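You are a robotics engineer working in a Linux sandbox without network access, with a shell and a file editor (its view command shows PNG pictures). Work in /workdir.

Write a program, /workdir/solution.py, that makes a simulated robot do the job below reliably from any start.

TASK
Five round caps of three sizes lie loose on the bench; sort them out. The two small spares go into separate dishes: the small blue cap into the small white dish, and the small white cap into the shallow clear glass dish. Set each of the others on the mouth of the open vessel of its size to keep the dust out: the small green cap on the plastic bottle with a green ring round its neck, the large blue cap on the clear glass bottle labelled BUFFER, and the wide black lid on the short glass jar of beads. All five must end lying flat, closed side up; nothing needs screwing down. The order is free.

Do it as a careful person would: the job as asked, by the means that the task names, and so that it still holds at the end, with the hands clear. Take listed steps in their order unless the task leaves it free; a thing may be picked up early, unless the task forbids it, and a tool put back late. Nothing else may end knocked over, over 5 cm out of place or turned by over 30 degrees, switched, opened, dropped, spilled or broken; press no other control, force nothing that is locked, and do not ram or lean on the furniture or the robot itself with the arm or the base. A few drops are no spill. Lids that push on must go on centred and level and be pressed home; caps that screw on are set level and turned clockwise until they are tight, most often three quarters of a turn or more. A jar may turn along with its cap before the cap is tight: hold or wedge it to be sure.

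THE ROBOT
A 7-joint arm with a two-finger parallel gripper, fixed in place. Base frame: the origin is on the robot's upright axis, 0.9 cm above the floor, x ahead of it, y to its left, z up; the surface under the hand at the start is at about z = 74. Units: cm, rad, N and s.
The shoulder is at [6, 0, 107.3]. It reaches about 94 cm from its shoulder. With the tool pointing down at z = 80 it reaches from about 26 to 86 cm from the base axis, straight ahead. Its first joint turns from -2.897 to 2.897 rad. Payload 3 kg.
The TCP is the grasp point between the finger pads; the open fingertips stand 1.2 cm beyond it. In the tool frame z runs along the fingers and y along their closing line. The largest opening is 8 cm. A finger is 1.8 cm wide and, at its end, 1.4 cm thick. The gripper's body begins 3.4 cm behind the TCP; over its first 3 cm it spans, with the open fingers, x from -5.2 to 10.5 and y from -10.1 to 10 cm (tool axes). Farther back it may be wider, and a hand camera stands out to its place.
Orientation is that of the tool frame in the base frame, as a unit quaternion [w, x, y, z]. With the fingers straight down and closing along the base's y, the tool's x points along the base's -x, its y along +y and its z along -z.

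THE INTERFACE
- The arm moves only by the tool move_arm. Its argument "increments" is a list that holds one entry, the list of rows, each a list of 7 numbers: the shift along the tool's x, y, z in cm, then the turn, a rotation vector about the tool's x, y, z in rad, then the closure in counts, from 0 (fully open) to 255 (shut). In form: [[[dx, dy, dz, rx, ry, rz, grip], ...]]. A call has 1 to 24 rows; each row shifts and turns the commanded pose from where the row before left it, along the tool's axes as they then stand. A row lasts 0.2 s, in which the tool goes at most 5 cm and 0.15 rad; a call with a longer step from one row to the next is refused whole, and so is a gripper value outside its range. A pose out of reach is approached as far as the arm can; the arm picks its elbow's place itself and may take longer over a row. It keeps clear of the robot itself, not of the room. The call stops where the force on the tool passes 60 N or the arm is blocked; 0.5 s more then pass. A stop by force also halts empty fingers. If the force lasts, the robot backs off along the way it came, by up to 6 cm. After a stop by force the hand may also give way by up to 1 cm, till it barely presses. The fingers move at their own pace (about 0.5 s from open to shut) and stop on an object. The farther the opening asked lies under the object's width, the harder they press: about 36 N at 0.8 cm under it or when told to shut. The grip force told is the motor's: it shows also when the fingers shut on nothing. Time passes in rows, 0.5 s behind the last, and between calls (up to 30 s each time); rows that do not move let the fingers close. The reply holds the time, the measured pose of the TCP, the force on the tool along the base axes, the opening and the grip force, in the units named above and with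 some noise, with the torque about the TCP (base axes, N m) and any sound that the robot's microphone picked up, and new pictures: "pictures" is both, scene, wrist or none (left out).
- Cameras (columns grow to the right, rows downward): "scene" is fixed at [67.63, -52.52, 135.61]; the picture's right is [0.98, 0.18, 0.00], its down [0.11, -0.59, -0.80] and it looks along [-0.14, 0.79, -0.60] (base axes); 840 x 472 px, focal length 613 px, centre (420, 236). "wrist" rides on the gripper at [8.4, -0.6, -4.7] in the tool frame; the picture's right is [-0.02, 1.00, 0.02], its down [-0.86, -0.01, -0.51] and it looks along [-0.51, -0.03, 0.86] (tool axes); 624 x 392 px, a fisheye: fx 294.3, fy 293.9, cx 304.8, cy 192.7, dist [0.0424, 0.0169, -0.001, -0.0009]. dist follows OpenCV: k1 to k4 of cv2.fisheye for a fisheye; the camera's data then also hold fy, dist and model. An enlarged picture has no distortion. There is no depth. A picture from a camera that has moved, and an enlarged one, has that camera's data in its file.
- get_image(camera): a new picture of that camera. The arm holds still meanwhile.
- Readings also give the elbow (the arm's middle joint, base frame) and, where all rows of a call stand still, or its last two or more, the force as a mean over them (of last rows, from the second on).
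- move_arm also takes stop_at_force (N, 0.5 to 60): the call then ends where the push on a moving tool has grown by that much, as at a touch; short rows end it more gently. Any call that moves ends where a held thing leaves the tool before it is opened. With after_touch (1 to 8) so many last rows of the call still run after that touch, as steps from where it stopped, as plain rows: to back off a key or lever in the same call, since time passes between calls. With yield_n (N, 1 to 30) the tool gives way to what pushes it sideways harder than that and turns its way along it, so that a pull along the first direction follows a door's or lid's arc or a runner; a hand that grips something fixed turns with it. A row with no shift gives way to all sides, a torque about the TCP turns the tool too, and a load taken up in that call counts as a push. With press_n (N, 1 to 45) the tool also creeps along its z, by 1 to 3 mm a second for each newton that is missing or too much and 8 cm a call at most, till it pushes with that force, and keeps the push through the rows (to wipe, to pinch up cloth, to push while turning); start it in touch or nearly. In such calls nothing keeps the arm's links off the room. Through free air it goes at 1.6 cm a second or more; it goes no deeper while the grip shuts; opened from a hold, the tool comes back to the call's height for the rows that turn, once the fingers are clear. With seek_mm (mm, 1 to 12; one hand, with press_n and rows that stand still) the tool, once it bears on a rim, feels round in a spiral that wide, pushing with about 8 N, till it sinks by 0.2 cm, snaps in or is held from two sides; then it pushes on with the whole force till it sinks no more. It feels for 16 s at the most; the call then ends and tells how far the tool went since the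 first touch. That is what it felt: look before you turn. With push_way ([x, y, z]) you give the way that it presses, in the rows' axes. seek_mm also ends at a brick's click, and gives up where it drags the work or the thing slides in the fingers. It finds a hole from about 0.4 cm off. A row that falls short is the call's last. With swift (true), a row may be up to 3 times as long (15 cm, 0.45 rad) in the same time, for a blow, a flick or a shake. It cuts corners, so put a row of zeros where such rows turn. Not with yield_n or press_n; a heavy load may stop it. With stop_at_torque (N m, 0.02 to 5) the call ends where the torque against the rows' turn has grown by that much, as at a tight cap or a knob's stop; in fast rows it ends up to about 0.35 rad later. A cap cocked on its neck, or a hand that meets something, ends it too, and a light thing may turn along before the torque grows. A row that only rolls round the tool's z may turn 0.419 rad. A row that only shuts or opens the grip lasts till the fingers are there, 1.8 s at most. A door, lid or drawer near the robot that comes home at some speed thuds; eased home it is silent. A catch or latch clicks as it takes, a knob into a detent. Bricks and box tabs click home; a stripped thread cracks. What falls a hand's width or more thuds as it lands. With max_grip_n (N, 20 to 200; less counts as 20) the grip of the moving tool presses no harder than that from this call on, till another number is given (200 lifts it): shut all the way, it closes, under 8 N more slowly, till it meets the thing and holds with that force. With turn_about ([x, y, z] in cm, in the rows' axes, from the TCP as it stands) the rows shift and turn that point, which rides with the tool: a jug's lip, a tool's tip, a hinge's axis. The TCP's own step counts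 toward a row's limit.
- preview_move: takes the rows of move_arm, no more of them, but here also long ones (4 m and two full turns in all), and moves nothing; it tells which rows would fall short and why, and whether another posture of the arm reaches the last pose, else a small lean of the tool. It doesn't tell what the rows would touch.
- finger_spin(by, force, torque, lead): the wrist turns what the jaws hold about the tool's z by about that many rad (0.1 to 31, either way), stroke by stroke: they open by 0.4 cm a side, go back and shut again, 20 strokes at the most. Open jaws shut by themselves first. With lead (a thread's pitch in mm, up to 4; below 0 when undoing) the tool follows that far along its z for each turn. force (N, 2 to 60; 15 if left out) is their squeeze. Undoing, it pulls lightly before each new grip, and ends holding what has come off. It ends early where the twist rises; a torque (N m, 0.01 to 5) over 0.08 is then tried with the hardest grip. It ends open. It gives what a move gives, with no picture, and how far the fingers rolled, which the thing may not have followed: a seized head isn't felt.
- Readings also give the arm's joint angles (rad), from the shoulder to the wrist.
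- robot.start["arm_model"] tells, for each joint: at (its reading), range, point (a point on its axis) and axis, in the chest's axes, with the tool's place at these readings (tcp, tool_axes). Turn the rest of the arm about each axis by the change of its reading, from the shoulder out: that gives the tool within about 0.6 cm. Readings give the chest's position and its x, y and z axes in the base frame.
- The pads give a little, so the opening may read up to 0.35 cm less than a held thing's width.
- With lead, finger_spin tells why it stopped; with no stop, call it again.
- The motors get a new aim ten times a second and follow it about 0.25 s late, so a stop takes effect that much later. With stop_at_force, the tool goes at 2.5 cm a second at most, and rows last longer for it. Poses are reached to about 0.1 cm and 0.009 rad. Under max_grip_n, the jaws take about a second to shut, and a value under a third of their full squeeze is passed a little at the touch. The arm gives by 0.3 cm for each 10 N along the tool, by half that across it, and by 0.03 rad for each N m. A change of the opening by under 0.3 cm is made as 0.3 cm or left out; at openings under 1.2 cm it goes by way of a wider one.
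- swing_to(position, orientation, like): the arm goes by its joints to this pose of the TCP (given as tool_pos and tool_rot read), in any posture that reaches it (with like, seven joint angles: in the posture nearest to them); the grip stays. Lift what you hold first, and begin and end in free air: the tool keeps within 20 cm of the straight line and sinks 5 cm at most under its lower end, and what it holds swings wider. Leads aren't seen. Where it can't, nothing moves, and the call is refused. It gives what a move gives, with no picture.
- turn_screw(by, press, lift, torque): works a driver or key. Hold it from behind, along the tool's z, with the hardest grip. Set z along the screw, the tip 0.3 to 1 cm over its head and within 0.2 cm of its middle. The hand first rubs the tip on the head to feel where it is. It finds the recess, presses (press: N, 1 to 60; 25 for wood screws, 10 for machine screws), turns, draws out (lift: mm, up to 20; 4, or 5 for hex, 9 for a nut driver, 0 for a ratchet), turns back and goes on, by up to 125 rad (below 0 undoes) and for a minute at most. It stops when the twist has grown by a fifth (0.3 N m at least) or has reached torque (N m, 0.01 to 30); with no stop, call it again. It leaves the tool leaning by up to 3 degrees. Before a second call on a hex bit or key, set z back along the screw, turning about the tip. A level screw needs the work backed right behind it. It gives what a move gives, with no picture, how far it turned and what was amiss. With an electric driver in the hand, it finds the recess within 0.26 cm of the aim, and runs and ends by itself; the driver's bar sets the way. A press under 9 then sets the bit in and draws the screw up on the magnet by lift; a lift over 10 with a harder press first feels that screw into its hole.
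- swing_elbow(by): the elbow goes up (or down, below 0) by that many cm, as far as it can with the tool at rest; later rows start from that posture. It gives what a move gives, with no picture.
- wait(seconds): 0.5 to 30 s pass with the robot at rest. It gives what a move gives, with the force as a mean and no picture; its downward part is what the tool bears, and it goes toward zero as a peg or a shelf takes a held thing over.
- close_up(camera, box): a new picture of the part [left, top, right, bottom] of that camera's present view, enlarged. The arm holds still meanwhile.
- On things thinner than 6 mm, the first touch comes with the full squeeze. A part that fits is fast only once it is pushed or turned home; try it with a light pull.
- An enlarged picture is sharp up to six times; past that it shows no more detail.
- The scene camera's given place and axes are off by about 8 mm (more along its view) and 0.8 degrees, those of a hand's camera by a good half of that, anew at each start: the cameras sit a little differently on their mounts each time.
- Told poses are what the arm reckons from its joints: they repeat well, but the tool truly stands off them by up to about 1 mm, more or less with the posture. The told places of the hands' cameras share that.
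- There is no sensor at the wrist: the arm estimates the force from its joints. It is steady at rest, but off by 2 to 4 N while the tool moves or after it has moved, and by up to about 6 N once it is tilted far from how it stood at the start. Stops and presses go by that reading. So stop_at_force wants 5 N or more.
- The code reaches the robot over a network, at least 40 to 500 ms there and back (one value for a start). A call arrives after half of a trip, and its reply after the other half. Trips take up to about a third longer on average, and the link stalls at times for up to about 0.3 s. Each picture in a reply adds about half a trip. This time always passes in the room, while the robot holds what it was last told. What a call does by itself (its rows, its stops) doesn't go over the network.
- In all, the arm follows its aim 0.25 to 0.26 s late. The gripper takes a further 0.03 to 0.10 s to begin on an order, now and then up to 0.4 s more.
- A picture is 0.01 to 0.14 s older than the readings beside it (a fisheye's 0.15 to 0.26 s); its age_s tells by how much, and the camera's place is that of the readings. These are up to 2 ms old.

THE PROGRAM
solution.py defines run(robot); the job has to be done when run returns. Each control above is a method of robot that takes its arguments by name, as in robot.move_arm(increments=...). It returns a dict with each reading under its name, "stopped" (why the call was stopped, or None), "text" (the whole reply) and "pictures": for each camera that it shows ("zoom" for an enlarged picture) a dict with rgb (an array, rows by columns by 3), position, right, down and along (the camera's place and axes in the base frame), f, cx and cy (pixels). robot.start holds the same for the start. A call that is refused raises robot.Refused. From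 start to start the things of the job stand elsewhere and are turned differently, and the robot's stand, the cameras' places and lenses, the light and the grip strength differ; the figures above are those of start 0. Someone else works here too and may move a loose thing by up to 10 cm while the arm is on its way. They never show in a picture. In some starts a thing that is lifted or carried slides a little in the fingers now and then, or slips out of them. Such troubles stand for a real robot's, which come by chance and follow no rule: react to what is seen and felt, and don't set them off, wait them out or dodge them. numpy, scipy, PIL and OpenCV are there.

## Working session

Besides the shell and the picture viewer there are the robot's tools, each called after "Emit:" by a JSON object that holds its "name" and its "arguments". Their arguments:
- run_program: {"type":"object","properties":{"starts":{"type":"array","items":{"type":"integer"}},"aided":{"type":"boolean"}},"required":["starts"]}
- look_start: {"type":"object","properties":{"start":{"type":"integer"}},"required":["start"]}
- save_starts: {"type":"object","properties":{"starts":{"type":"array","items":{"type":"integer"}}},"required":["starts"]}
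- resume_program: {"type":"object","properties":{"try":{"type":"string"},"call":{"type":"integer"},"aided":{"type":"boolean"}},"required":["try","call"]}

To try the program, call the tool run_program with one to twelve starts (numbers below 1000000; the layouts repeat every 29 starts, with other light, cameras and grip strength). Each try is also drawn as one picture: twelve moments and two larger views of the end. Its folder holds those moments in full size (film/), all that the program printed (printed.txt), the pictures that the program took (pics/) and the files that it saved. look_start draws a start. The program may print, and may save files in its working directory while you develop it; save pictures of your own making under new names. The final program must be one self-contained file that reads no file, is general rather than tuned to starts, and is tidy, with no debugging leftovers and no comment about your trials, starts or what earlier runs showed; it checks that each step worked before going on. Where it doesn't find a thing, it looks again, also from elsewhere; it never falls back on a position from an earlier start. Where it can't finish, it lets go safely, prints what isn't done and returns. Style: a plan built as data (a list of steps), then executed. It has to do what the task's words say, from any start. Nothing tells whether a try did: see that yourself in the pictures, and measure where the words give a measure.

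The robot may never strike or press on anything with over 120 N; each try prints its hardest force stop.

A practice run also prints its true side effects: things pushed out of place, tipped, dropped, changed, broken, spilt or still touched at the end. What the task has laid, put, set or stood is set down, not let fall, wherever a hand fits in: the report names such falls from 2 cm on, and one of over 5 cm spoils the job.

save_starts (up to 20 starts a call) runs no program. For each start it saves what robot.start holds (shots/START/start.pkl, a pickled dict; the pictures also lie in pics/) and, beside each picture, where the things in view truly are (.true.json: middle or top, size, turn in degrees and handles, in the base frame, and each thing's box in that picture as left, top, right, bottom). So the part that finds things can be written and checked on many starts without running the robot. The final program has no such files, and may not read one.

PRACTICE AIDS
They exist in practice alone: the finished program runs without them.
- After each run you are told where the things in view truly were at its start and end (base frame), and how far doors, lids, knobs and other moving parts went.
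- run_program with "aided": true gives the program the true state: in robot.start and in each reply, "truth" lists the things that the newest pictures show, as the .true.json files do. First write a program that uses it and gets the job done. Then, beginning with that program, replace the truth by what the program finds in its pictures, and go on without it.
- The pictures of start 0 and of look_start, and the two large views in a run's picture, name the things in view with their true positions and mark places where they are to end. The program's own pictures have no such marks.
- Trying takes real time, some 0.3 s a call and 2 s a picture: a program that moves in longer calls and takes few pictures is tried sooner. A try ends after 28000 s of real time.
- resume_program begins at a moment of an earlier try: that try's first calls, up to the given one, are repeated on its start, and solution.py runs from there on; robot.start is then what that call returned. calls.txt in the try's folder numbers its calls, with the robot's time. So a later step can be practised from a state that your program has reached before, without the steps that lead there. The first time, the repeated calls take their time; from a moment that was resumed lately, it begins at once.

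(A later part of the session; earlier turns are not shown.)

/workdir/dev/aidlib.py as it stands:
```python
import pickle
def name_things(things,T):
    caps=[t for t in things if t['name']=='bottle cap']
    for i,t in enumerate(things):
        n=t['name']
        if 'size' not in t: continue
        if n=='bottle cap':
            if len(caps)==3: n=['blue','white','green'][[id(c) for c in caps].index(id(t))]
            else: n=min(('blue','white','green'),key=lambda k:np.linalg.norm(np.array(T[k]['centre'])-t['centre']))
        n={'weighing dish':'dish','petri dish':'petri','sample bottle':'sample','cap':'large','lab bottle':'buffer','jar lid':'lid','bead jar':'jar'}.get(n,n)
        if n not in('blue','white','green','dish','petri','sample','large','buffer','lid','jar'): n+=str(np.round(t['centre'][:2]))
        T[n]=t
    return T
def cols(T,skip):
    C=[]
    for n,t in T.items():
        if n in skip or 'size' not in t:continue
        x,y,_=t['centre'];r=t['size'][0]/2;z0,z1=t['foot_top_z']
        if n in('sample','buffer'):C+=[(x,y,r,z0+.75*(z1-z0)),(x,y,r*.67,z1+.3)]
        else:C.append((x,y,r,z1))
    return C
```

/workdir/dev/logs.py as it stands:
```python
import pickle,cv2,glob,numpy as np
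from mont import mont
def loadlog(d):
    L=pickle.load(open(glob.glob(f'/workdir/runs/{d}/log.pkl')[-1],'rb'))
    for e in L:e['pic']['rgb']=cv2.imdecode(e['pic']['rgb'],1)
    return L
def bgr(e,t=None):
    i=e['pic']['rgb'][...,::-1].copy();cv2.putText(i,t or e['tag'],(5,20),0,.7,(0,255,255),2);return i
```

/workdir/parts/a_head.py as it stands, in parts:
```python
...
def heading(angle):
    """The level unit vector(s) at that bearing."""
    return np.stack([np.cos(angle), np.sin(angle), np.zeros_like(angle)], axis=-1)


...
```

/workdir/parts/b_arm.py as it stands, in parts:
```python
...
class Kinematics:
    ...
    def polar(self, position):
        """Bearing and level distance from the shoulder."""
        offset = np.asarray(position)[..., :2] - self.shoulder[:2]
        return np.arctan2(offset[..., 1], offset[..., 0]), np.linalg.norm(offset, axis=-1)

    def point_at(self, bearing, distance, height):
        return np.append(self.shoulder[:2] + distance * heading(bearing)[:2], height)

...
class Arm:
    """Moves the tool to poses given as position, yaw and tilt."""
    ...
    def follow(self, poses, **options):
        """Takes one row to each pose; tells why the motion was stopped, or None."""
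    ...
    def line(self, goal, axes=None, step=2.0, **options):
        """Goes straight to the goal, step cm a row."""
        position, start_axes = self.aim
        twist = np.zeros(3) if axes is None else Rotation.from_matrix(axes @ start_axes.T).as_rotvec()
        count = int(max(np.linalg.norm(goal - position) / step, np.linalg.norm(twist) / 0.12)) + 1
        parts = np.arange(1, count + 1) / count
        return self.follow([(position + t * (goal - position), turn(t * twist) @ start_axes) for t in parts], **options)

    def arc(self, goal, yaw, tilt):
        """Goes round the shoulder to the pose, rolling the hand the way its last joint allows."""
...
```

Emit:
{"name": "run_program", "arguments": {"starts": [1,5,8,9,10,12,13,15,20,24,25,27], "aided": true}}

```text
start 1: the program crashed; ended at 147 s after 97 calls; force stops 1, the hardest at 65 N; side effects: sample tipped; sample/cap on the floor; spilled 126 ml or g; sample was pushed out of place; sample/cap was dropped, not set down; something was spilt; picture: runs/008_start1/film.png
truly, at the start (base frame, cm): bottle cap middle [62.8, 32.2, 74.0], turned -46.0 degrees; weighing dish middle [70.1, 13.3, 74.4], turned 175.0 degrees; bottle cap middle [37.2, 60.1, 74.0], turned -27.0 degrees; petri dish middle [49.9, 76.2, 73.9], turned 144.0 degrees; bottle cap middle [48.2, 51.3, 74.0], turned -40.0 degrees; sample bottle middle [27.6, 64.5, 80.6], turned -26.0 degrees; cap middle [46.8, 39.2, 74.5], turned -85.0 degrees; lab bottle middle [62.6, 69.7, 79.5], turned -171.0 degrees; jar lid middle [58.0, 40.5, 74.0], turned -56.0 degrees; bead jar middle [79.7, 22.1, 77.6], turned -166.0 degrees
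truly, at the end (base frame, cm): bottle cap middle [70.0, 13.4, 74.4], turned 2.0 degrees; weighing dish middle [70.1, 13.3, 74.4], turned 175.0 degrees; petri dish middle [49.9, 76.2, 73.9], turned 144.0 degrees; bottle cap middle [48.2, 51.3, 74.0], turned -40.0 degrees; sample bottle middle [14.7, 68.8, 76.5], turned -106.0 degrees; cap middle [46.8, 39.2, 74.5], turned -85.0 degrees; lab bottle middle [62.6, 69.7, 79.5], turned -171.0 degrees; jar lid middle [58.0, 40.5, 74.0], turned -56.0 degrees; bead jar middle [79.7, 22.1, 77.6], turned -166.0 degrees
truly, parts that move: top bench drawer slides from 0 (shut) to 439 (open) mm: 0 at the start, 0 to 0 on the way, 0 at the end; stirrer plate heat dial turns from 270 (shut) to 0 (open) degrees: 270 at the start, 270 to 270 on the way, 270 at the end; stirrer plate stir dial turns from 0 (shut) to 180 (open) degrees: 0 at the start, 0 to 0 on the way, 0 at the end; lab balance tare button slides from 0 (shut) to 2 (open) mm: -0 at the start, -0 to -0 on the way, -0 at the end
Traceback (most recent call last):
  File "solution.py", line 355, in run
    with open('out.txt','w') as f, contextlib.redirect_stdout(f): _run(robot)
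                                                                  ~~~~^^^^^^^
  File "solution.py", line 308, in run
    travel(p,y1,tilt);R=tool_axes(y1,tilt);old=T[c]['centre']
    ~~~~~~^^^^^^^^^^^
  File "solution.py", line 284, in travel
    if arm.arc(np.r_[p[:2],safe],yaw,tilt): show('ARC STOP');print(arm.reply['text']);return True
       ~~~~~~~^^^^^^^^^^^^^^^^^^^^^^^^^^^^
  File "solution.py", line 198, in arc
    return self.follow(poses)
           ~~~~~~~~~~~^^^^^^^
  File "solution.py", line 171, in follow
    self.reply = self.robot.move_arm(increments=[rows], **options)
                 ~~~~~~~~~~~~~~~~~~~^^^^^^^^^^^^^^^^^^^^^^^^^^^^^^
Refused: row 1 steps farther than a row can; nothing moved

start 5: the program crashed; ended at 35 s after 25 calls; force stops 0; side effects: none; picture: runs/008_start5/film.png
truly, at the start (base frame, cm): bottle cap middle [66.0, 2.2, 85.2], turned -95.0 degrees; weighing dish middle [79.0, 12.4, 85.6], turned 29.0 degrees; bottle cap middle [33.9, 30.4, 85.2], turned -49.0 degrees; petri dish middle [9.0, 56.8, 85.1], turned 156.0 degrees; bottle cap middle [42.2, 34.4, 85.2], turned -85.0 degrees; sample bottle middle [61.2, 57.0, 92.7], turned -173.0 degrees; cap middle [46.1, 18.7, 85.7], turned -88.0 degrees; lab bottle middle [50.8, 36.4, 91.5], turned 56.0 degrees; jar lid middle [61.3, 19.7, 85.2], turned 7.0 degrees; bead jar middle [71.0, 22.1, 89.3], turned 41.0 degrees
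truly, at the end (base frame, cm): bottle cap middle [66.0, 2.2, 85.2], turned -95.0 degrees; weighing dish middle [79.0, 12.4, 85.6], turned 29.0 degrees; bottle cap middle [33.9, 30.4, 85.2], turned -49.0 degrees; petri dish middle [9.0, 56.8, 85.1], turned 156.0 degrees; bottle cap middle [42.2, 34.4, 85.2], turned -85.0 degrees; sample bottle middle [61.2, 57.0, 92.7], turned -173.0 degrees; cap middle [46.1, 18.7, 85.7], turned -88.0 degrees; lab bottle middle [50.8, 36.4, 91.5], turned 56.0 degrees; jar lid middle [61.3, 19.7, 85.2], turned 7.0 degrees; bead jar middle [71.0, 22.1, 89.3], turned 41.0 degrees; lab beaker middle [73.5, 36.8, 89.2], turned 9.0 degrees; conical flask middle [84.6, 24.6, 92.5], turned -15.0 degrees; lab beaker middle [72.5, 47.8, 89.2], turned 57.0 degrees; conical flask middle [95.4, 18.3, 92.5], turned -30.0 degrees; wash bottle middle [92.7, 39.2, 94.8], turned -179.0 degrees
truly, parts that move: stirrer plate heat dial turns from 270 (shut) to 0 (open) degrees: 270 at the start, 270 to 270 on the way, 270 at the end; stirrer plate stir dial turns from 0 (shut) to 180 (open) degrees: 0 at the start, 0 to 0 on the way, 0 at the end; lab balance tare button slides from 0 (shut) to 2 (open) mm: -0 at the start, -0 to -0 on the way, -0 at the end; lab balance side door slides from 0 (shut) to 114 (open) mm: 0 at the start, 0 to 0 on the way, 0 at the end
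Traceback (most recent call last):
  File "solution.py", line 355, in run
    with open('out.txt','w') as f, contextlib.redirect_stdout(f): _run(robot)
                                                                  ~~~~^^^^^^^
  File "solution.py", line 294, in run
    arm.arc(K.point_at(mid,62,b+26)+8*heading(y),y,0.15);keep('roll',robot.get_image(camera='wrist'))
    ~~~~~~~^^^^^^^^^^^^^^^^^^^^^^^^^^^^^^^^^^^^^^^^^^^^^
  File "solution.py", line 198, in arc
    return self.follow(poses)
           ~~~~~~~~~~~^^^^^^^
  File "solution.py", line 171, in follow
    self.reply = self.robot.move_arm(increments=[rows], **options)
                 ~~~~~~~~~~~~~~~~~~~^^^^^^^^^^^^^^^^^^^^^^^^^^^^^^
Refused: row 1 steps farther than a row can; nothing moved

start 8: the program crashed; ended at 40 s after 25 calls; force stops 0; side effects: none; picture: runs/008_start8/film.png
truly, at the start (base frame, cm): bottle cap middle [59.2, 24.5, 85.7], turned -67.0 degrees; weighing dish middle [74.2, 18.1, 86.1], turned -32.0 degrees; bottle cap middle [33.8, 56.7, 85.7], turned -43.0 degrees; petri dish middle [18.7, 63.6, 85.6], turned 126.0 degrees; bottle cap middle [33.0, 45.8, 85.7], turned -86.0 degrees; sample bottle middle [43.6, 58.7, 93.2], turned -82.0 degrees; cap middle [46.2, 39.3, 86.2], turned -97.0 degrees; lab bottle middle [54.6, 46.3, 92.0], turned -168.0 degrees; jar lid middle [52.6, 31.6, 85.6], turned -5.0 degrees; bead jar middle [61.2, 33.1, 89.7], turned 18.0 degrees
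truly, at the end (base frame, cm): bottle cap middle [59.2, 24.5, 85.7], turned -67.0 degrees; weighing dish middle [74.2, 18.1, 86.1], turned -32.0 degrees; bottle cap middle [33.8, 56.7, 85.7], turned -43.0 degrees; petri dish middle [18.7, 63.6, 85.6], turned 126.0 degrees; bottle cap middle [33.0, 45.8, 85.7], turned -86.0 degrees; sample bottle middle [43.6, 58.7, 93.2], turned -82.0 degrees; cap middle [46.2, 39.3, 86.2], turned -97.0 degrees; lab bottle middle [54.6, 46.3, 92.0], turned -168.0 degrees; jar lid middle [52.6, 31.6, 85.6], turned -5.0 degrees; bead jar middle [61.2, 33.1, 89.7], turned 18.0 degrees; lab beaker middle [64.6, 45.3, 90.2], turned -36.0 degrees; conical flask middle [75.6, 41.0, 92.6], turned -63.0 degrees; lab beaker middle [60.8, 66.3, 90.2], turned 56.0 degrees
truly, parts that move: top bench drawer slides from 0 (shut) to 503 (open) mm: 0 at the start, 0 to 0 on the way, 0 at the end; stirrer plate heat dial turns from 270 (shut) to 0 (open) degrees: 270 at the start, 270 to 270 on the way, 270 at the end; stirrer plate stir dial turns from 0 (shut) to 180 (open) degrees: 0 at the start, 0 to 0 on the way, 0 at the end
Traceback (most recent call last):
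  File "solution.py", line 355, in run
    with open('out.txt','w') as f, contextlib.redirect_stdout(f): _run(robot)
                                                                  ~~~~^^^^^^^
  File "solution.py", line 294, in run
    arm.arc(K.point_at(mid,62,b+26)+8*heading(y),y,0.15);keep('roll',robot.get_image(camera='wrist'))
    ~~~~~~~^^^^^^^^^^^^^^^^^^^^^^^^^^^^^^^^^^^^^^^^^^^^^
  File "solution.py", line 198, in arc
    return self.follow(poses)
           ~~~~~~~~~~~^^^^^^^
  File "solution.py", line 171, in follow
    self.reply = self.robot.move_arm(increments=[rows], **options)
                 ~~~~~~~~~~~~~~~~~~~^^^^^^^^^^^^^^^^^^^^^^^^^^^^^^
Refused: row 1 steps farther than a row can; nothing moved

start 9: the program ran to its end; ended at 251 s after 158 calls; force stops 0; side effects: none; picture: runs/008_start9/film.png
truly, at the start (base frame, cm): bottle cap middle [43.3, 38.0, 77.6], turned 17.0 degrees; weighing dish middle [66.0, 30.8, 77.9], turned 123.0 degrees; bottle cap middle [18.8, 68.7, 77.6], turned -88.0 degrees; petri dish middle [15.5, 81.1, 77.5], turned -125.0 degrees; bottle cap middle [26.2, 59.6, 77.6], turned 12.0 degrees; sample bottle middle [28.5, 73.4, 84.4], turned -94.0 degrees; cap middle [35.5, 54.8, 78.1], turned -18.0 degrees; lab bottle middle [35.9, 84.4, 83.4], turned 141.0 degrees; jar lid middle [45.6, 51.9, 77.5], turned 4.0 degrees; bead jar middle [53.3, 46.9, 81.3], turned -42.0 degrees
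truly, at the end (base frame, cm): bottle cap middle [66.2, 30.8, 78.0], turned 154.0 degrees; weighing dish middle [66.0, 30.8, 77.9], turned 123.0 degrees; bottle cap middle [15.4, 81.3, 78.0], turned -40.0 degrees; petri dish middle [15.5, 81.1, 77.5], turned -125.0 degrees; bottle cap middle [28.6, 73.5, 92.0], turned 107.0 degrees; sample bottle middle [28.6, 73.5, 84.4], turned -94.0 degrees; cap middle [35.9, 84.3, 89.7], turned 48.0 degrees; lab bottle middle [35.9, 84.3, 83.4], turned 141.0 degrees; jar lid middle [53.0, 47.5, 85.7], turned 22.0 degrees; bead jar middle [53.0, 47.5, 81.3], turned -41.0 degrees; conical flask middle [66.5, 52.4, 84.1], turned -26.0 degrees; lab beaker middle [57.2, 63.5, 81.3], turned -15.0 degrees; lab beaker middle [49.9, 71.7, 81.3], turned 22.0 degrees; conical flask middle [80.0, 49.7, 84.1], turned -27.0 degrees; conical flask middle [85.9, 40.4, 84.1], turned -62.0 degrees; wash bottle middle [74.6, 74.3, 86.6], turned 109.0 degrees
truly, parts that move: stirrer plate heat dial turns from 270 (shut) to 0 (open) degrees: 270 at the start, 270 to 270 on the way, 270 at the end; stirrer plate stir dial turns from 0 (shut) to 180 (open) degrees: 0 at the start, 0 to 0 on the way, 0 at the end; left glassware cupboard door turns from 0 (shut) to 108 (open) degrees: 0 at the start, 0 to 0 on the way, 0 at the end; lab balance tare button slides from 0 (shut) to 2 (open) mm: -0 at the start, -0 to -0 on the way, -0 at the end

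start 10: the program crashed; ended at 44 s after 25 calls; force stops 0; side effects: none; picture: runs/008_start10/film.png
truly, at the start (base frame, cm): bottle cap middle [59.8, 46.2, 86.4], turned 44.0 degrees; weighing dish middle [69.8, 41.0, 86.8], turned 32.0 degrees; bottle cap middle [15.5, 42.7, 86.4], turned -41.0 degrees; petri dish middle [24.4, 52.1, 86.3], turned -157.0 degrees; bottle cap middle [22.4, 37.9, 86.4], turned -33.0 degrees; sample bottle middle [5.0, 78.6, 94.0], turned 165.0 degrees; cap middle [32.5, 45.3, 87.0], turned 19.0 degrees; lab bottle middle [8.6, 65.7, 92.8], turned -55.0 degrees; jar lid middle [39.7, 41.0, 86.4], turned -54.0 degrees; bead jar middle [44.3, 53.3, 90.5], turned -24.0 degrees; lab beaker middle [25.5, 74.2, 90.7], turned 21.0 degrees; stirrer plate stir dial middle [10.5, 88.0, 90.9], turned to 0.0 degrees (shut 0.0, open 180.0); stirrer plate heat dial middle [1.0, 87.3, 90.9], turned to 270.0 degrees (shut 270.0, open 0.0)
truly, at the end (base frame, cm): bottle cap middle [59.8, 46.2, 86.4], turned 44.0 degrees; weighing dish middle [69.8, 41.0, 86.8], turned 32.0 degrees; bottle cap middle [15.5, 42.7, 86.4], turned -41.0 degrees; petri dish middle [24.4, 52.1, 86.3], turned -157.0 degrees; bottle cap middle [22.4, 37.9, 86.4], turned -33.0 degrees; cap middle [32.5, 45.3, 87.0], turned 19.0 degrees; lab bottle middle [8.6, 65.7, 92.8], turned -55.0 degrees; jar lid middle [39.7, 41.0, 86.4], turned -54.0 degrees; bead jar middle [44.3, 53.3, 90.5], turned -24.0 degrees; conical flask middle [52.0, 72.3, 93.1], turned 28.0 degrees; lab beaker middle [41.5, 73.9, 90.7], turned 9.0 degrees; lab beaker middle [25.5, 74.2, 90.7], turned 21.0 degrees
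truly, parts that move: stirrer plate stir dial turns from 0 (shut) to 180 (open) degrees: 0 at the start, 0 to 0 on the way, 0 at the end; stirrer plate heat dial turns from 270 (shut) to 0 (open) degrees: 270 at the start, 270 to 270 on the way, 270 at the end; top bench drawer slides from 0 (shut) to 506 (open) mm: 0 at the start, 0 to 0 on the way, 0 at the end; lab balance side door slides from 0 (shut) to 115 (open) mm: 0 at the start, 0 to 0 on the way, 0 at the end; lab balance tare button slides from 0 (shut) to 2 (open) mm: -0 at the start, -0 to -0 on the way, -0 at the end
Traceback (most recent call last):
  File "solution.py", line 355, in run
    with open('out.txt','w') as f, contextlib.redirect_stdout(f): _run(robot)
                                                                  ~~~~^^^^^^^
  File "solution.py", line 294, in run
    arm.arc(K.point_at(mid,62,b+26)+8*heading(y),y,0.15);keep('roll',robot.get_image(camera='wrist'))
    ~~~~~~~^^^^^^^^^^^^^^^^^^^^^^^^^^^^^^^^^^^^^^^^^^^^^
  File "solution.py", line 198, in arc
    return self.follow(poses)
           ~~~~~~~~~~~^^^^^^^
  File "solution.py", line 171, in follow
    self.reply = self.robot.move_arm(increments=[rows], **options)
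                 ~~~~~~~~~~~~~~~~~~~^^^^^^^^^^^^^^^^^^^^^^^^^^^^^^
Refused: row 1 steps farther than a row can; nothing moved

start 12: the program ran to its end; ended at 233 s after 158 calls; force stops 1, the hardest at 64 N; side effects: none; picture: runs/008_start12/film.png
truly, at the start (base frame, cm): bottle cap middle [43.6, 28.0, 83.2], turned 8.0 degrees; weighing dish middle [68.9, 12.3, 83.6], turned -133.0 degrees; bottle cap middle [14.8, 49.0, 83.2], turned -21.0 degrees; petri dish middle [10.4, 81.6, 83.1], turned -21.0 degrees; bottle cap middle [25.0, 43.5, 83.2], turned -66.0 degrees; sample bottle middle [3.0, 63.2, 90.6], turned -102.0 degrees; cap middle [23.8, 34.9, 83.8], turned -31.0 degrees; lab bottle middle [13.5, 57.5, 89.5], turned -38.0 degrees; jar lid middle [34.4, 36.7, 83.2], turned -34.0 degrees; bead jar middle [26.3, 51.7, 87.2], turned 22.0 degrees; lab beaker middle [39.1, 56.3, 87.5], turned 89.0 degrees
truly, at the end (base frame, cm): bottle cap middle [68.9, 12.4, 83.7], turned -148.0 degrees; weighing dish middle [68.9, 12.3, 83.6], turned -133.0 degrees; bottle cap middle [10.5, 81.7, 83.7], turned 72.0 degrees; petri dish middle [10.4, 81.6, 83.1], turned -21.0 degrees; bottle cap middle [3.0, 63.2, 98.6], turned 103.0 degrees; sample bottle middle [3.0, 63.2, 90.6], turned -102.0 degrees; cap middle [13.5, 57.5, 96.3], turned 40.0 degrees; lab bottle middle [13.5, 57.5, 89.5], turned -38.0 degrees; jar lid middle [26.3, 51.7, 92.0], turned 2.0 degrees; bead jar middle [26.3, 51.7, 87.2], turned 23.0 degrees; lab beaker middle [39.1, 56.3, 87.5], turned 89.0 degrees; lab beaker middle [49.4, 54.7, 87.5], turned -27.0 degrees; top bench drawer middle [9.6, 68.7, 70.9], slid to 0.0 (shut 0.0, open 49.3); stirrer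 plate stir dial middle [40.5, 83.2, 87.6], turned to 0.0 degrees (shut 0.0, open 180.0); stirrer plate heat dial middle [33.2, 89.1, 87.6], turned to 270.0 degrees (shut 270.0, open 0.0); funnel middle [54.4, 77.7, 87.0], turned -12.0 degrees
truly, parts that move: stirrer plate heat dial turns from 270 (shut) to 0 (open) degrees: 270 at the start, 270 to 270 on the way, 270 at the end; lab balance tare button slides from 0 (shut) to 2 (open) mm: -0 at the start, -0 to -0 on the way, -0 at the end; top bench drawer slides from 0 (shut) to 493 (open) mm: 0 at the start, 0 to 0 on the way, 0 at the end; stirrer plate stir dial turns from 0 (shut) to 180 (open) degrees: 0 at the start, 0 to 0 on the way, 0 at the end; lab balance side door slides from 0 (shut) to 112 (open) mm: 0 at the start, 0 to 0 on the way, 0 at the end; burette stopcock turns from 0 (shut) to 90 (open) degrees: 0 at the start, 0 to 0 on the way, 0 at the end; left glassware cupboard door turns from 0 (shut) to 108 (open) degrees: 0 at the start, 0 to 0 on the way, 0 at the end; dial turns from 0 (shut) to 355 (open) degrees: 0 at the start, 0 to 0 on the way, 0 at the end

start 13: the program ran to its end; ended at 286 s after 169 calls; force stops 0; side effects: none; picture: runs/008_start13/film.png
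truly, at the start (base frame, cm): bottle cap middle [43.5, 30.8, 76.4], turned -6.0 degrees; weighing dish middle [63.6, 12.2, 76.8], turned 165.0 degrees; bottle cap middle [23.4, 50.9, 76.4], turned -98.0 degrees; petri dish middle [10.1, 75.0, 76.3], turned 156.0 degrees; bottle cap middle [26.4, 43.7, 76.4], turned -55.0 degrees; sample bottle middle [38.5, 58.1, 83.2], turned -159.0 degrees; cap middle [37.5, 48.5, 76.9], turned -11.0 degrees; lab bottle middle [41.9, 74.8, 82.2], turned -178.0 degrees; jar lid middle [46.1, 40.8, 76.4], turned -56.0 degrees; bead jar middle [33.4, 34.2, 80.1], turned -134.0 degrees
truly, at the end (base frame, cm): bottle cap middle [63.4, 12.1, 76.8], turned 180.0 degrees; weighing dish middle [63.6, 12.2, 76.8], turned 165.0 degrees; bottle cap middle [10.1, 75.0, 76.8], turned -43.0 degrees; petri dish middle [10.1, 75.0, 76.3], turned 156.0 degrees; bottle cap middle [38.4, 57.9, 90.6], turned 132.0 degrees; sample bottle middle [38.4, 57.9, 83.2], turned -159.0 degrees; cap middle [42.0, 74.8, 88.4], turned -95.0 degrees; lab bottle middle [42.0, 74.8, 82.2], turned -178.0 degrees; jar lid middle [33.4, 34.2, 84.5], turned -146.0 degrees; bead jar middle [33.4, 34.2, 80.1], turned -134.0 degrees; lab beaker middle [52.9, 55.5, 79.9], turned -9.0 degrees; conical flask middle [62.7, 46.3, 82.7], turned -24.0 degrees; lab beaker middle [52.0, 66.2, 79.9], turned 56.0 degrees
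truly, parts that move: top bench drawer slides from 0 (shut) to 454 (open) mm: 0 at the start, 0 to 0 on the way, 0 at the end; stirrer plate heat dial turns from 270 (shut) to 0 (open) degrees: 270 at the start, 270 to 270 on the way, 270 at the end; lab balance tare button slides from 0 (shut) to 2 (open) mm: -0 at the start, -0 to -0 on the way, -0 at the end; stirrer plate stir dial turns from 0 (shut) to 180 (open) degrees: 0 at the start, 0 to 0 on the way, 0 at the end; burette stopcock turns from 0 (shut) to 90 (open) degrees: 0 at the start, 0 to 0 on the way, 0 at the end; left glassware cupboard door turns from 0 (shut) to 108 (open) degrees: 0 at the start, 0 to 0 on the way, 0 at the end; dial turns from 0 (shut) to 355 (open) degrees: 0 at the start, 0 to 0 on the way, 0 at the end; right glassware cupboard door turns from 0 (shut) to 108 (open) degrees: 0 at the start, 0 to 0 on the way, 0 at the end

start 15: the program ran to its end; ended at 231 s after 159 calls; force stops 0; side effects: none; picture: runs/008_start15/film.png
truly, at the start (base frame, cm): bottle cap middle [45.2, 35.6, 83.1], turned -97.0 degrees; weighing dish middle [65.0, 40.5, 83.5], turned -41.0 degrees; bottle cap middle [23.9, 62.7, 83.1], turned 6.0 degrees; petri dish middle [3.2, 87.6, 83.0], turned -26.0 degrees; bottle cap middle [28.4, 54.7, 83.1], turned -77.0 degrees; sample bottle middle [37.0, 86.8, 90.4], turned -64.0 degrees; cap middle [27.9, 45.7, 83.6], turned -79.0 degrees; lab bottle middle [40.0, 54.8, 89.3], turned 138.0 degrees; jar lid middle [38.7, 40.7, 83.1], turned -42.0 degrees; bead jar middle [55.6, 29.3, 87.1], turned -91.0 degrees
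truly, at the end (base frame, cm): bottle cap middle [65.1, 40.8, 83.5], turned 17.0 degrees; weighing dish middle [65.1, 40.5, 83.5], turned -41.0 degrees; bottle cap middle [3.2, 87.6, 83.5], turned 132.0 degrees; petri dish middle [3.1, 87.7, 83.0], turned -26.0 degrees; bottle cap middle [36.9, 86.8, 98.4], turned 13.0 degrees; sample bottle middle [36.9, 86.8, 90.4], turned -65.0 degrees; cap middle [39.9, 54.8, 96.0], turned -74.0 degrees; lab bottle middle [39.9, 54.8, 89.3], turned 137.0 degrees; jar lid middle [55.6, 29.3, 91.8], turned -156.0 degrees; bead jar middle [55.6, 29.3, 87.1], turned -91.0 degrees; conical flask middle [67.6, 55.4, 90.0], turned -78.0 degrees; conical flask middle [79.1, 47.8, 90.0], turned -26.0 degrees; lab beaker middle [57.6, 59.5, 87.0], turned -24.0 degrees; conical flask middle [85.7, 38.0, 90.0], turned -61.0 degrees; stirring rod middle [87.8, 24.6, 82.6], turned -38.0 degrees; lab beaker middle [48.4, 69.3, 87.0], turned 82.0 degrees
truly, parts that move: top bench drawer slides from 0 (shut) to 490 (open) mm: 0 at the start, 0 to 0 on the way, 0 at the end; stirrer plate heat dial turns from 270 (shut) to 0 (open) degrees: 270 at the start, 270 to 270 on the way, 270 at the end; stirrer plate stir dial turns from 0 (shut) to 180 (open) degrees: 0 at the start, 0 to 0 on the way, 0 at the end; lab balance tare button slides from 0 (shut) to 2 (open) mm: -0 at the start, -0 to -0 on the way, -0 at the end; left glassware cupboard door turns from 0 (shut) to 108 (open) degrees: 0 at the start, 0 to 0 on the way, 0 at the end

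start 20: the program ran to its end; ended at 191 s after 134 calls; force stops 0; side effects: none; picture: runs/008_start20/film.png
truly, at the start (base frame, cm): bottle cap middle [52.8, 35.7, 75.6], turned -45.0 degrees; weighing dish middle [75.7, 17.8, 75.9], turned 42.0 degrees; bottle cap middle [21.8, 56.7, 75.6], turned -102.0 degrees; petri dish middle [16.5, 74.6, 75.5], turned -84.0 degrees; bottle cap middle [32.8, 48.9, 75.6], turned -94.0 degrees; sample bottle middle [37.5, 78.8, 82.2], turned -103.0 degrees; cap middle [44.4, 44.7, 76.0], turned -66.0 degrees; lab bottle middle [38.3, 58.4, 81.1], turned 127.0 degrees; jar lid middle [38.9, 39.6, 75.5], turned -45.0 degrees; bead jar middle [60.7, 37.7, 79.1], turned -36.0 degrees; conical flask middle [69.2, 43.1, 82.1], turned -31.0 degrees; lab beaker middle [63.3, 54.1, 79.6], turned -92.0 degrees
truly, at the end (base frame, cm): bottle cap middle [52.8, 35.7, 75.6], turned -45.0 degrees; weighing dish middle [75.7, 17.8, 75.9], turned 42.0 degrees; bottle cap middle [16.5, 74.6, 76.0], turned 135.0 degrees; petri dish middle [16.5, 74.7, 75.5], turned -84.0 degrees; bottle cap middle [37.3, 78.8, 89.3], turned -46.0 degrees; sample bottle middle [37.3, 78.8, 82.2], turned -104.0 degrees; cap middle [38.8, 57.5, 87.2], turned 72.0 degrees; lab bottle middle [38.8, 57.5, 81.1], turned 126.0 degrees; jar lid middle [60.6, 37.7, 83.4], turned -93.0 degrees; bead jar middle [60.6, 37.7, 79.2], turned -36.0 degrees; conical flask middle [69.2, 43.1, 82.1], turned -31.0 degrees; lab beaker middle [63.3, 54.1, 79.6], turned -92.0 degrees; conical flask middle [80.3, 42.5, 82.1], turned -31.0 degrees; conical flask middle [85.5, 33.3, 82.1], turned -66.0 degrees; stirring rod middle [86.3, 21.2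, 75.2], turned -43.0 degrees; test tube middle [92.3, 47.5, 82.5], turned -46.0 degrees
truly, parts that move: top bench drawer slides from 0 (shut) to 440 (open) mm: 0 at the start, 0 to 0 on the way, 0 at the end; stirrer plate stir dial turns from 0 (shut) to 180 (open) degrees: 0 at the start, 0 to 0 on the way, 0 at the end; stirrer plate heat dial turns from 270 (shut) to 0 (open) degrees: 270 at the start, 270 to 270 on the way, 270 at the end; second bench drawer slides from 0 (shut) to 440 (open) mm: 0 at the start, 0 to 0 on the way, 0 at the end; third bench drawer slides from 0 (shut) to 440 (open) mm: 0 at the start, 0 to 0 on the way, 0 at the end; lab balance tare button slides from 0 (shut) to 2 (open) mm: -0 at the start, -0 to -0 on the way, -0 at the end; lab balance side door slides from 0 (shut) to 100 (open) mm: 0 at the start, 0 to 0 on the way, 0 at the end

start 24: the program crashed; ended at 36 s after 25 calls; force stops 0; side effects: none; picture: runs/008_start24/film.png
truly, at the start (base frame, cm): bottle cap middle [48.9, 18.2, 84.8], turned -36.0 degrees; weighing dish middle [49.4, 34.5, 85.2], turned 122.0 degrees; bottle cap middle [15.8, 54.0, 84.8], turned -39.0 degrees; petri dish middle [8.8, 78.2, 84.7], turned 80.0 degrees; bottle cap middle [24.4, 47.2, 84.8], turned -96.0 degrees; sample bottle middle [43.7, 72.3, 92.2], turned 128.0 degrees; cap middle [27.5, 35.0, 85.3], turned -103.0 degrees; lab bottle middle [35.0, 53.0, 91.0], turned -7.0 degrees; jar lid middle [39.7, 26.8, 84.7], turned -59.0 degrees; bead jar middle [65.8, 14.9, 88.8], turned -49.0 degrees; conical flask middle [66.7, 31.0, 91.4], turned -37.0 degrees; conical flask middle [84.0, 18.9, 91.4], turned -68.0 degrees
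truly, at the end (base frame, cm): bottle cap middle [48.9, 18.2, 84.8], turned -36.0 degrees; weighing dish middle [49.4, 34.5, 85.2], turned 122.0 degrees; bottle cap middle [15.8, 54.0, 84.8], turned -39.0 degrees; petri dish middle [8.8, 78.2, 84.7], turned 80.0 degrees; bottle cap middle [24.4, 47.2, 84.8], turned -96.0 degrees; sample bottle middle [43.7, 72.3, 92.2], turned 128.0 degrees; cap middle [27.5, 35.0, 85.3], turned -103.0 degrees; lab bottle middle [35.0, 53.0, 91.0], turned -7.0 degrees; jar lid middle [39.7, 26.8, 84.7], turned -59.0 degrees; bead jar middle [65.8, 14.9, 88.8], turned -49.0 degrees; lab beaker middle [53.5, 44.9, 88.6], turned -70.0 degrees; lab beaker middle [58.3, 56.1, 88.6], turned 55.0 degrees; conical flask middle [66.7, 31.0, 91.4], turned -37.0 degrees; conical flask middle [78.7, 29.5, 91.4], turned -33.0 degrees
truly, parts that move: top bench drawer slides from 0 (shut) to 495 (open) mm: 0 at the start, 0 to 0 on the way, 0 at the end; stirrer plate heat dial turns from 270 (shut) to 0 (open) degrees: 270 at the start, 270 to 270 on the way, 270 at the end; lab balance tare button slides from 0 (shut) to 2 (open) mm: -0 at the start, -0 to -0 on the way, -0 at the end; stirrer plate stir dial turns from 0 (shut) to 180 (open) degrees: 0 at the start, 0 to 0 on the way, 0 at the end; burette stopcock turns from 0 (shut) to 90 (open) degrees: 0 at the start, 0 to 0 on the way, 0 at the end
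Traceback (most recent call last):
  File "solution.py", line 355, in run
    with open('out.txt','w') as f, contextlib.redirect_stdout(f): _run(robot)
                                                                  ~~~~^^^^^^^
  File "solution.py", line 294, in run
    arm.arc(K.point_at(mid,62,b+26)+8*heading(y),y,0.15);keep('roll',robot.get_image(camera='wrist'))
    ~~~~~~~^^^^^^^^^^^^^^^^^^^^^^^^^^^^^^^^^^^^^^^^^^^^^
  File "solution.py", line 198, in arc
    return self.follow(poses)
           ~~~~~~~~~~~^^^^^^^
  File "solution.py", line 171, in follow
    self.reply = self.robot.move_arm(increments=[rows], **options)
                 ~~~~~~~~~~~~~~~~~~~^^^^^^^^^^^^^^^^^^^^^^^^^^^^^^
Refused: row 1 steps farther than a row can; nothing moved

start 25: the program ran to its end; ended at 237 s after 171 calls; force stops 0; side effects: none; picture: runs/008_start25/film.png
truly, at the start (base frame, cm): bottle cap middle [51.2, 44.4, 78.3], turned -41.0 degrees; weighing dish middle [68.0, 29.4, 78.7], turned -50.0 degrees; bottle cap middle [24.4, 64.3, 78.3], turned -18.0 degrees; petri dish middle [27.3, 82.2, 78.2], turned 14.0 degrees; bottle cap middle [35.5, 62.4, 78.3], turned 19.0 degrees; sample bottle middle [45.6, 83.0, 85.1], turned 131.0 degrees; cap middle [33.0, 52.5, 78.8], turned -72.0 degrees; lab bottle middle [46.8, 66.7, 84.1], turned -177.0 degrees; jar lid middle [43.0, 53.4, 78.3], turned -34.0 degrees; bead jar middle [53.0, 54.7, 82.0], turned -45.0 degrees
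truly, at the end (base frame, cm): bottle cap middle [68.0, 29.4, 78.7], turned -160.0 degrees; weighing dish middle [68.0, 29.4, 78.7], turned -50.0 degrees; sample bottle middle [45.5, 83.0, 85.1], turned 131.0 degrees; cap middle [46.7, 67.0, 90.3], turned -62.0 degrees; lab bottle middle [46.7, 67.0, 84.1], turned -177.0 degrees; jar lid middle [53.0, 55.0, 86.4], turned -88.0 degrees; bead jar middle [53.0, 55.0, 82.0], turned -45.0 degrees; conical flask middle [67.6, 56.1, 84.1], turned -6.0 degrees; lab beaker middle [63.1, 68.2, 82.0], turned -60.0 degrees; lab beaker middle [56.8, 78.4, 82.0], turned 65.0 degrees; conical flask middle [79.5, 54.8, 84.1], turned -26.0 degrees; conical flask middle [85.6, 45.8, 84.1], turned -61.0 degrees; wash bottle middle [78.2, 83.4, 87.7], turned 173.0 degrees; test tube middle [91.7, 60.7, 84.9], turned -41.0 degrees; test tube middle [93.5, 59.2, 84.9], turned -41.0 degrees; test tube middle [95.4, 57.6, 84.9], turned -41.0 degrees
truly, parts that move: top bench drawer slides from 0 (shut) to 455 (open) mm: 0 at the start, 0 to 0 on the way, 0 at the end; stirrer plate stir dial turns from 0 (shut) to 180 (open) degrees: 0 at the start, 0 to 0 on the way, 0 at the end; stirrer plate heat dial turns from 270 (shut) to 0 (open) degrees: 270 at the start, 270 to 270 on the way, 270 at the end; left glassware cupboard door turns from 0 (shut) to 108 (open) degrees: 0 at the start, 0 to 0 on the way, 0 at the end; dial turns from 0 (shut) to 355 (open) degrees: 0 at the start, 0 to 0 on the way, 0 at the end; second bench drawer slides from 0 (shut) to 455 (open) mm: 0 at the start, 0 to 0 on the way, 0 at the end; third bench drawer slides from 0 (shut) to 455 (open) mm: 0 at the start, 0 to 0 on the way, 0 at the end

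start 27: the program crashed; ended at 33 s after 25 calls; force stops 0; side effects: none; picture: runs/008_start27/film.png
truly, at the start (base frame, cm): bottle cap middle [46.0, 16.5, 84.4], turned 2.0 degrees; weighing dish middle [61.2, 7.6, 84.7], turned -107.0 degrees; bottle cap middle [18.6, 39.4, 84.4], turned -84.0 degrees; petri dish middle [10.2, 48.4, 84.2], turned -173.0 degrees; bottle cap middle [27.2, 36.9, 84.4], turned -32.0 degrees; sample bottle middle [37.4, 70.2, 91.7], turned -86.0 degrees; cap middle [33.9, 28.7, 84.9], turned -26.0 degrees; lab bottle middle [35.8, 38.2, 90.6], turned 137.0 degrees; jar lid middle [42.5, 24.1, 84.3], turned -51.0 degrees; bead jar middle [53.1, 29.2, 88.3], turned -124.0 degrees; conical flask middle [67.9, 23.4, 90.5], turned 2.0 degrees; lab beaker middle [63.2, 34.1, 88.1], turned -97.0 degrees; lab beaker middle [50.8, 45.7, 88.1], turned 72.0 degrees
truly, at the end (base frame, cm): bottle cap middle [46.0, 16.5, 84.4], turned 2.0 degrees; weighing dish middle [61.2, 7.6, 84.7], turned -107.0 degrees; bottle cap middle [18.6, 39.4, 84.4], turned -84.0 degrees; petri dish middle [10.2, 48.4, 84.2], turned -173.0 degrees; bottle cap middle [27.2, 36.9, 84.4], turned -32.0 degrees; sample bottle middle [37.4, 70.2, 91.7], turned -86.0 degrees; cap middle [33.9, 28.7, 84.9], turned -26.0 degrees; lab bottle middle [35.8, 38.2, 90.6], turned 137.0 degrees; jar lid middle [42.5, 24.1, 84.3], turned -51.0 degrees; bead jar middle [53.1, 29.2, 88.3], turned -124.0 degrees; lab beaker middle [50.8, 45.7, 88.1], turned 72.0 degrees; lab beaker middle [63.2, 34.1, 88.1], turned -97.0 degrees; conical flask middle [67.9, 23.4, 90.5], turned 2.0 degrees; funnel middle [65.9, 58.8, 88.0], turned -7.0 degrees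; stirrer plate stir dial middle [53.5, 72.0, 88.7], turned to 0.0 degrees (shut 0.0, open 180.0); wash bottle middle [83.3, 46.5, 93.6], turned 122.0 degrees
truly, parts that move: stirrer plate stir dial turns from 0 (shut) to 180 (open) degrees: 0 at the start, 0 to 0 on the way, 0 at the end; stirrer plate heat dial turns from 270 (shut) to 0 (open) degrees: 270 at the start, 270 to 270 on the way, 270 at the end; lab balance tare button slides from 0 (shut) to 2 (open) mm: -0 at the start, -0 to -0 on the way, -0 at the end; lab balance side door slides from 0 (shut) to 112 (open) mm: 0 at the start, 0 to 0 on the way, 0 at the end; burette stopcock turns from 0 (shut) to 90 (open) degrees: 0 at the start, 0 to 0 on the way, 0 at the end
Traceback (most recent call last):
  File "solution.py", line 355, in run
    with open('out.txt','w') as f, contextlib.redirect_stdout(f): _run(robot)
                                                                  ~~~~^^^^^^^
  File "solution.py", line 294, in run
    arm.arc(K.point_at(mid,62,b+26)+8*heading(y),y,0.15);keep('roll',robot.get_image(camera='wrist'))
    ~~~~~~~^^^^^^^^^^^^^^^^^^^^^^^^^^^^^^^^^^^^^^^^^^^^^
  File "solution.py", line 198, in arc
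    return self.follow(poses)
           ~~~~~~~~~~~^^^^^^^
  File "solution.py", line 171, in follow
    self.reply = self.robot.move_arm(increments=[rows], **options)
                 ~~~~~~~~~~~~~~~~~~~^^^^^^^^^^^^^^^^^^^^^^^^^^^^^^
Refused: row 1 steps farther than a row can; nothing moved
```

```bash
cd /workdir; for d in runs/008_*; do echo "== $d: $(grep -E '^(down|END)| tilt ' $d/out.txt | awk '/^down/{printf "d"} /^END/{printf " %s;", $0} / tilt /{printf " t%s ",$3}' | tr -s ' ' | sed 's/END //g')"; grep -E 'CHANGED|STOP|MISSED|refused|sound' $d/out.txt | cut -c1-200; done
```

```text
== runs/008_start1:  t0.00 blue [-0.1 0.1 -1. ] 0; t0.61 white [-15.7 -13. 16.8] 0; t-0.09 t0.00 
refused target petri 393 is not a number from 0 to 392 422.5339049661727 391.996566967495 47.86205322531156
HOME STOP [19.14, 64.37, 81.01] [2.5, 1.2, 0.7] 3.19 23.0 stopped in row 4: the force on the tool passed its limit at 65 N (the readings are from af 115.9
refused done white -66 is not a number from 0 to 392 439.58745335694056 -64.33556386043404 48.57025400597172
MISSED [48.2, 51.3, 74.0] {'name': 'bottle cap', 'centre': [48.2, 51.3, 74.0], 'size': [3.3, 3.3, 1.5], 'yaw': -40.0, 'tilt': 0, 'foot_top_z': [73.3, 74.7]}
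== runs/008_start10: 
== runs/008_start12:  t0.00 blue [ 0. 0.1 -1.2] 0; t-0.26 d white [ 0.1 0.1 -0.2] 0; t-0.26 d green [ 0. 0. -0.2] 0; t0.00 d large [ 0. 0. -0.2] 0; t0.00 d lid [ 0. 0. -0.1] 0;
== runs/008_start13:  t0.00 blue [-0.2 -0.1 -1.1] 0; t0.00 d white [ 0. 0. -0.2] 0; t0.00 d green [ 0. 0. -0.2] 0; t-0.17 d large [ 0. 0. -0.3] 0; t0.00 ddd lid [ 0. 0. -0.1] 0;
== runs/008_start15:  t0.00 blue [ 0. 0.3 -1.2] 0; t0.44 d white [ 0.1 -0.1 -0.2] 0; t0.79 d green [ 0. 0. -0.2] 0; t0.00 d large [ 0. 0. -0.3] 0; t0.00 d lid [ 0. 0. -0.1] 0;
== runs/008_start20:  t-0.26 t0.00 d white [ 0. -0.1 -0.1] 0; t-0.26 d green [ 0. 0. -0.2] 0; t0.00 d large [ 0. 0. -0.2] 0; t0.00 d lid [ 0. 0. -0.1] 0;
CHANGED buffer [38.3, 58.4, 81.1] [38.8, 57.5, 81.1] 0 at done large 159.1
== runs/008_start24: 
== runs/008_start25:  t0.00 blue [ 0. 0. -1.1] 0; t0.26 d white [-0.1 0.1 -0.2] 0; t0.79 d green [ 0. 0. -0.2] 0; t0.00 dddd large [ 0. 0. -0.3] 0; t0.00 d lid [ 0. 0. -0.1] 0;
== runs/008_start27: 
== runs/008_start5: 
== runs/008_start8: 
== runs/008_start9:  t0.00 blue [ 0.2 0. -1.1] 0; t-0.09 d white [-0.1 0.2 -0.2] 0; t0.00 d green [ 0. 0. -0.1] 0; t0.52 d large [ 0. 0. -0.3] 0; t-0.09 d lid [ 0. 0. -0.1] 0;
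```

```bash
cd /workdir/dev; python3 -c "
from logs import *
np.set_printoptions(precision=2,suppress=True)
for d,n in (('008_start1',9),('008_start5',3),('008_start9',0)):
  L=loadlog(d)
  for e in (L[-n:] if n else L[11:15]):
    p,R=e['tool'];print(d,e['tag'],p,np.hypot(p[0]-6,p[1]).round(1),np.arctan2(p[1],p[0]-6).round(2),R[:,0],R[:,2])
"; sed -n 56,72p ../runs/008_start1/calls.txt | tr '\n' ';'; tail -5 ../runs/008_start5/calls.txt; cat ../runs/008_start12/out.txt | cut -c1-120 | head -14
cat > aid4.py <<'E'
def run(robot):
    np.set_printoptions(suppress=True,precision=3)
    print(list(robot.start))
    arm=Arm(robot);K=arm.model
    T=name_things(robot.start['truth'],{});b=T['green']['foot_top_z'][0]
    mv=robot.move_arm
    class R:
        Refused=robot.Refused
        def move_arm(s,**k):
            print('PRE',robot.preview_move(increments=k['increments'])['text'][:300])
            r=mv(**k);print('GOT',r['stopped'],'|',r['text'].split('clock')[0][:300],r['joint angles'],r['tool_pos']-arm.aim[0],r['clock']);return r
    arm.robot=R()
    mid=np.mean([K.polar(np.array(T[k]['centre']))[0] for k in('green','large','blue')])+.08
    a=mid-np.radians(32)*.9
    try:
      if b>80:
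        arm.arc(K.point_at(a,75,b+29),a,.75)
        y=mid+np.pi-1.6
        arm.arc(K.point_at(mid,62,b+26)+8*heading(y),y,0.15)
        arm.follow([arm.aim]*2)
      else:
        arm.arc(K.point_at(mid,75,b+24),mid,.3)
        arm.arc(K.point_at(mid,92,b+24),mid,.3)
        arm.line(K.point_at(mid,89,b+24))
        arm.line(K.point_at(mid,80,b+24))
    except Exception as e:print(e)
E
cd ..; cat parts/a_head.py parts/b_arm.py parts/d_plan.py dev/aidlib.py dev/aid4.py > solution.py
```

```text
008_start1 pick white [37.3  59.82 83.98] 67.5 1.09 [-0.26  0.78  0.57] [-0.18  0.55 -0.82]
008_start1 pick white [37.3  59.85 77.98] 67.5 1.09 [-0.26  0.78  0.57] [-0.18  0.55 -0.82]
008_start1 held white [37.22 59.85 79.04] 67.5 1.09 [-0.26  0.78  0.57] [-0.18  0.54 -0.82]
008_start1 over petri [40.4  63.81 93.99] 72.5 1.08 [-0.82 -0.08  0.57] [-0.57 -0.05 -0.82]
008_start1 target petri [40.4  63.81 93.99] 72.5 1.08 [-0.82 -0.08  0.57] [-0.57 -0.05 -0.82]
008_start1 held white [34.48 63.17 92.44] 69.3 1.15 [-0.82 -0.08  0.57] [-0.57 -0.05 -0.82]
008_start1 pick green [24.11 69.01 85.22] 71.3 1.31 [0.62 0.53 0.58] [ 0.4   0.43 -0.81]
008_start1 pick green [25.13 69.84 83.43] 72.4 1.3 [0.62 0.53 0.58] [ 0.4   0.43 -0.81]
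008_start1 lost [40.95 45.62 96.37] 57.5 0.92 [0.6  0.52 0.6 ] [ 0.39  0.46 -0.8 ]
008_start5 outer [ 78.78  17.83 113.41] 74.9 0.24 [0.71 0.17 0.68] [ 0.66  0.16 -0.73]
008_start5 outer [ 80.92  -0.87 113.36] 74.9 -0.01 [ 0.73 -0.01  0.68] [ 0.68 -0.01 -0.73]
008_start5 roll [ 57.94  18.53 111.66] 55.1 0.34 [-0.94  0.3   0.17] [-0.2  -0.06 -0.98]
008_start9 outer [ 67.18  43.31 105.86] 75.0 0.62 [0.6  0.42 0.68] [ 0.55  0.39 -0.73]
008_start9 roll [ 25.99  59.47 102.9 ] 62.7 1.25 [-0.87  0.46  0.15] [-0.14  0.07 -0.99]
008_start9 roll [ 29.6   48.62 102.87] 54.0 1.12 [-0.43 -0.89  0.15] [-0.07 -0.14 -0.99]
008_start9 roll [ 40.41  52.44 102.84] 62.7 0.99 [ 0.9  -0.4   0.15] [ 0.13 -0.06 -0.99]
56 87.7 s move_arm;57 89.7 s move_arm;58 89.8 s close_up;59 91.3 s move_arm;60 91.5 s close_up;61 93.0 s move_arm;62 93.8 s move_arm;63 95.3 s move_arm;64 96.7 s move_arm;65 96.8 s close_up;66 99.2 s move_arm;67 103.1 s move_arm;68 104.0 s move_arm;69 105.2 s move_arm;70 105.3 s get_image;71 105.5 s close_up;72 107.1 s move_arm;20 26.5 s move_arm
21 26.7 s get_image
22 31.1 s move_arm
23 34.2 s move_arm
24 34.3 s get_image
blue tilt 0.00 q 1.69
shut [43.62, 28.01, 84.5] [0.0, -0.2, -0.3] 3.6 24.7  57.4
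slide [-0.04 -0.02 -0.07] 0
open [68.82, 12.31, 86.35] [-1.1, 0.3, -0.4] 5.0 0.0  75.8
END blue [ 0.   0.1 -1.2] 0
white tilt -0.26 q 1.29
shut [14.73, 48.85, 84.1] [0.1, -0.6, -0.6] 3.58 25.0  98.0
slide [ 0.02 -0.04 -0.06] 0
down [ 0.05 -0.1   1.15]
open [10.65, 81.61, 84.49] [0.5, -0.7, -0.7] 4.28 0.0  118.6
END white [ 0.1  0.1 -0.2] 0
green tilt -0.26 q 1.50
shut [24.78, 43.13, 83.84] [0.4, 0.6, -1.6] 3.58 24.5  137.2
slide [ 0.04 -0.2  -0.05] 0
```

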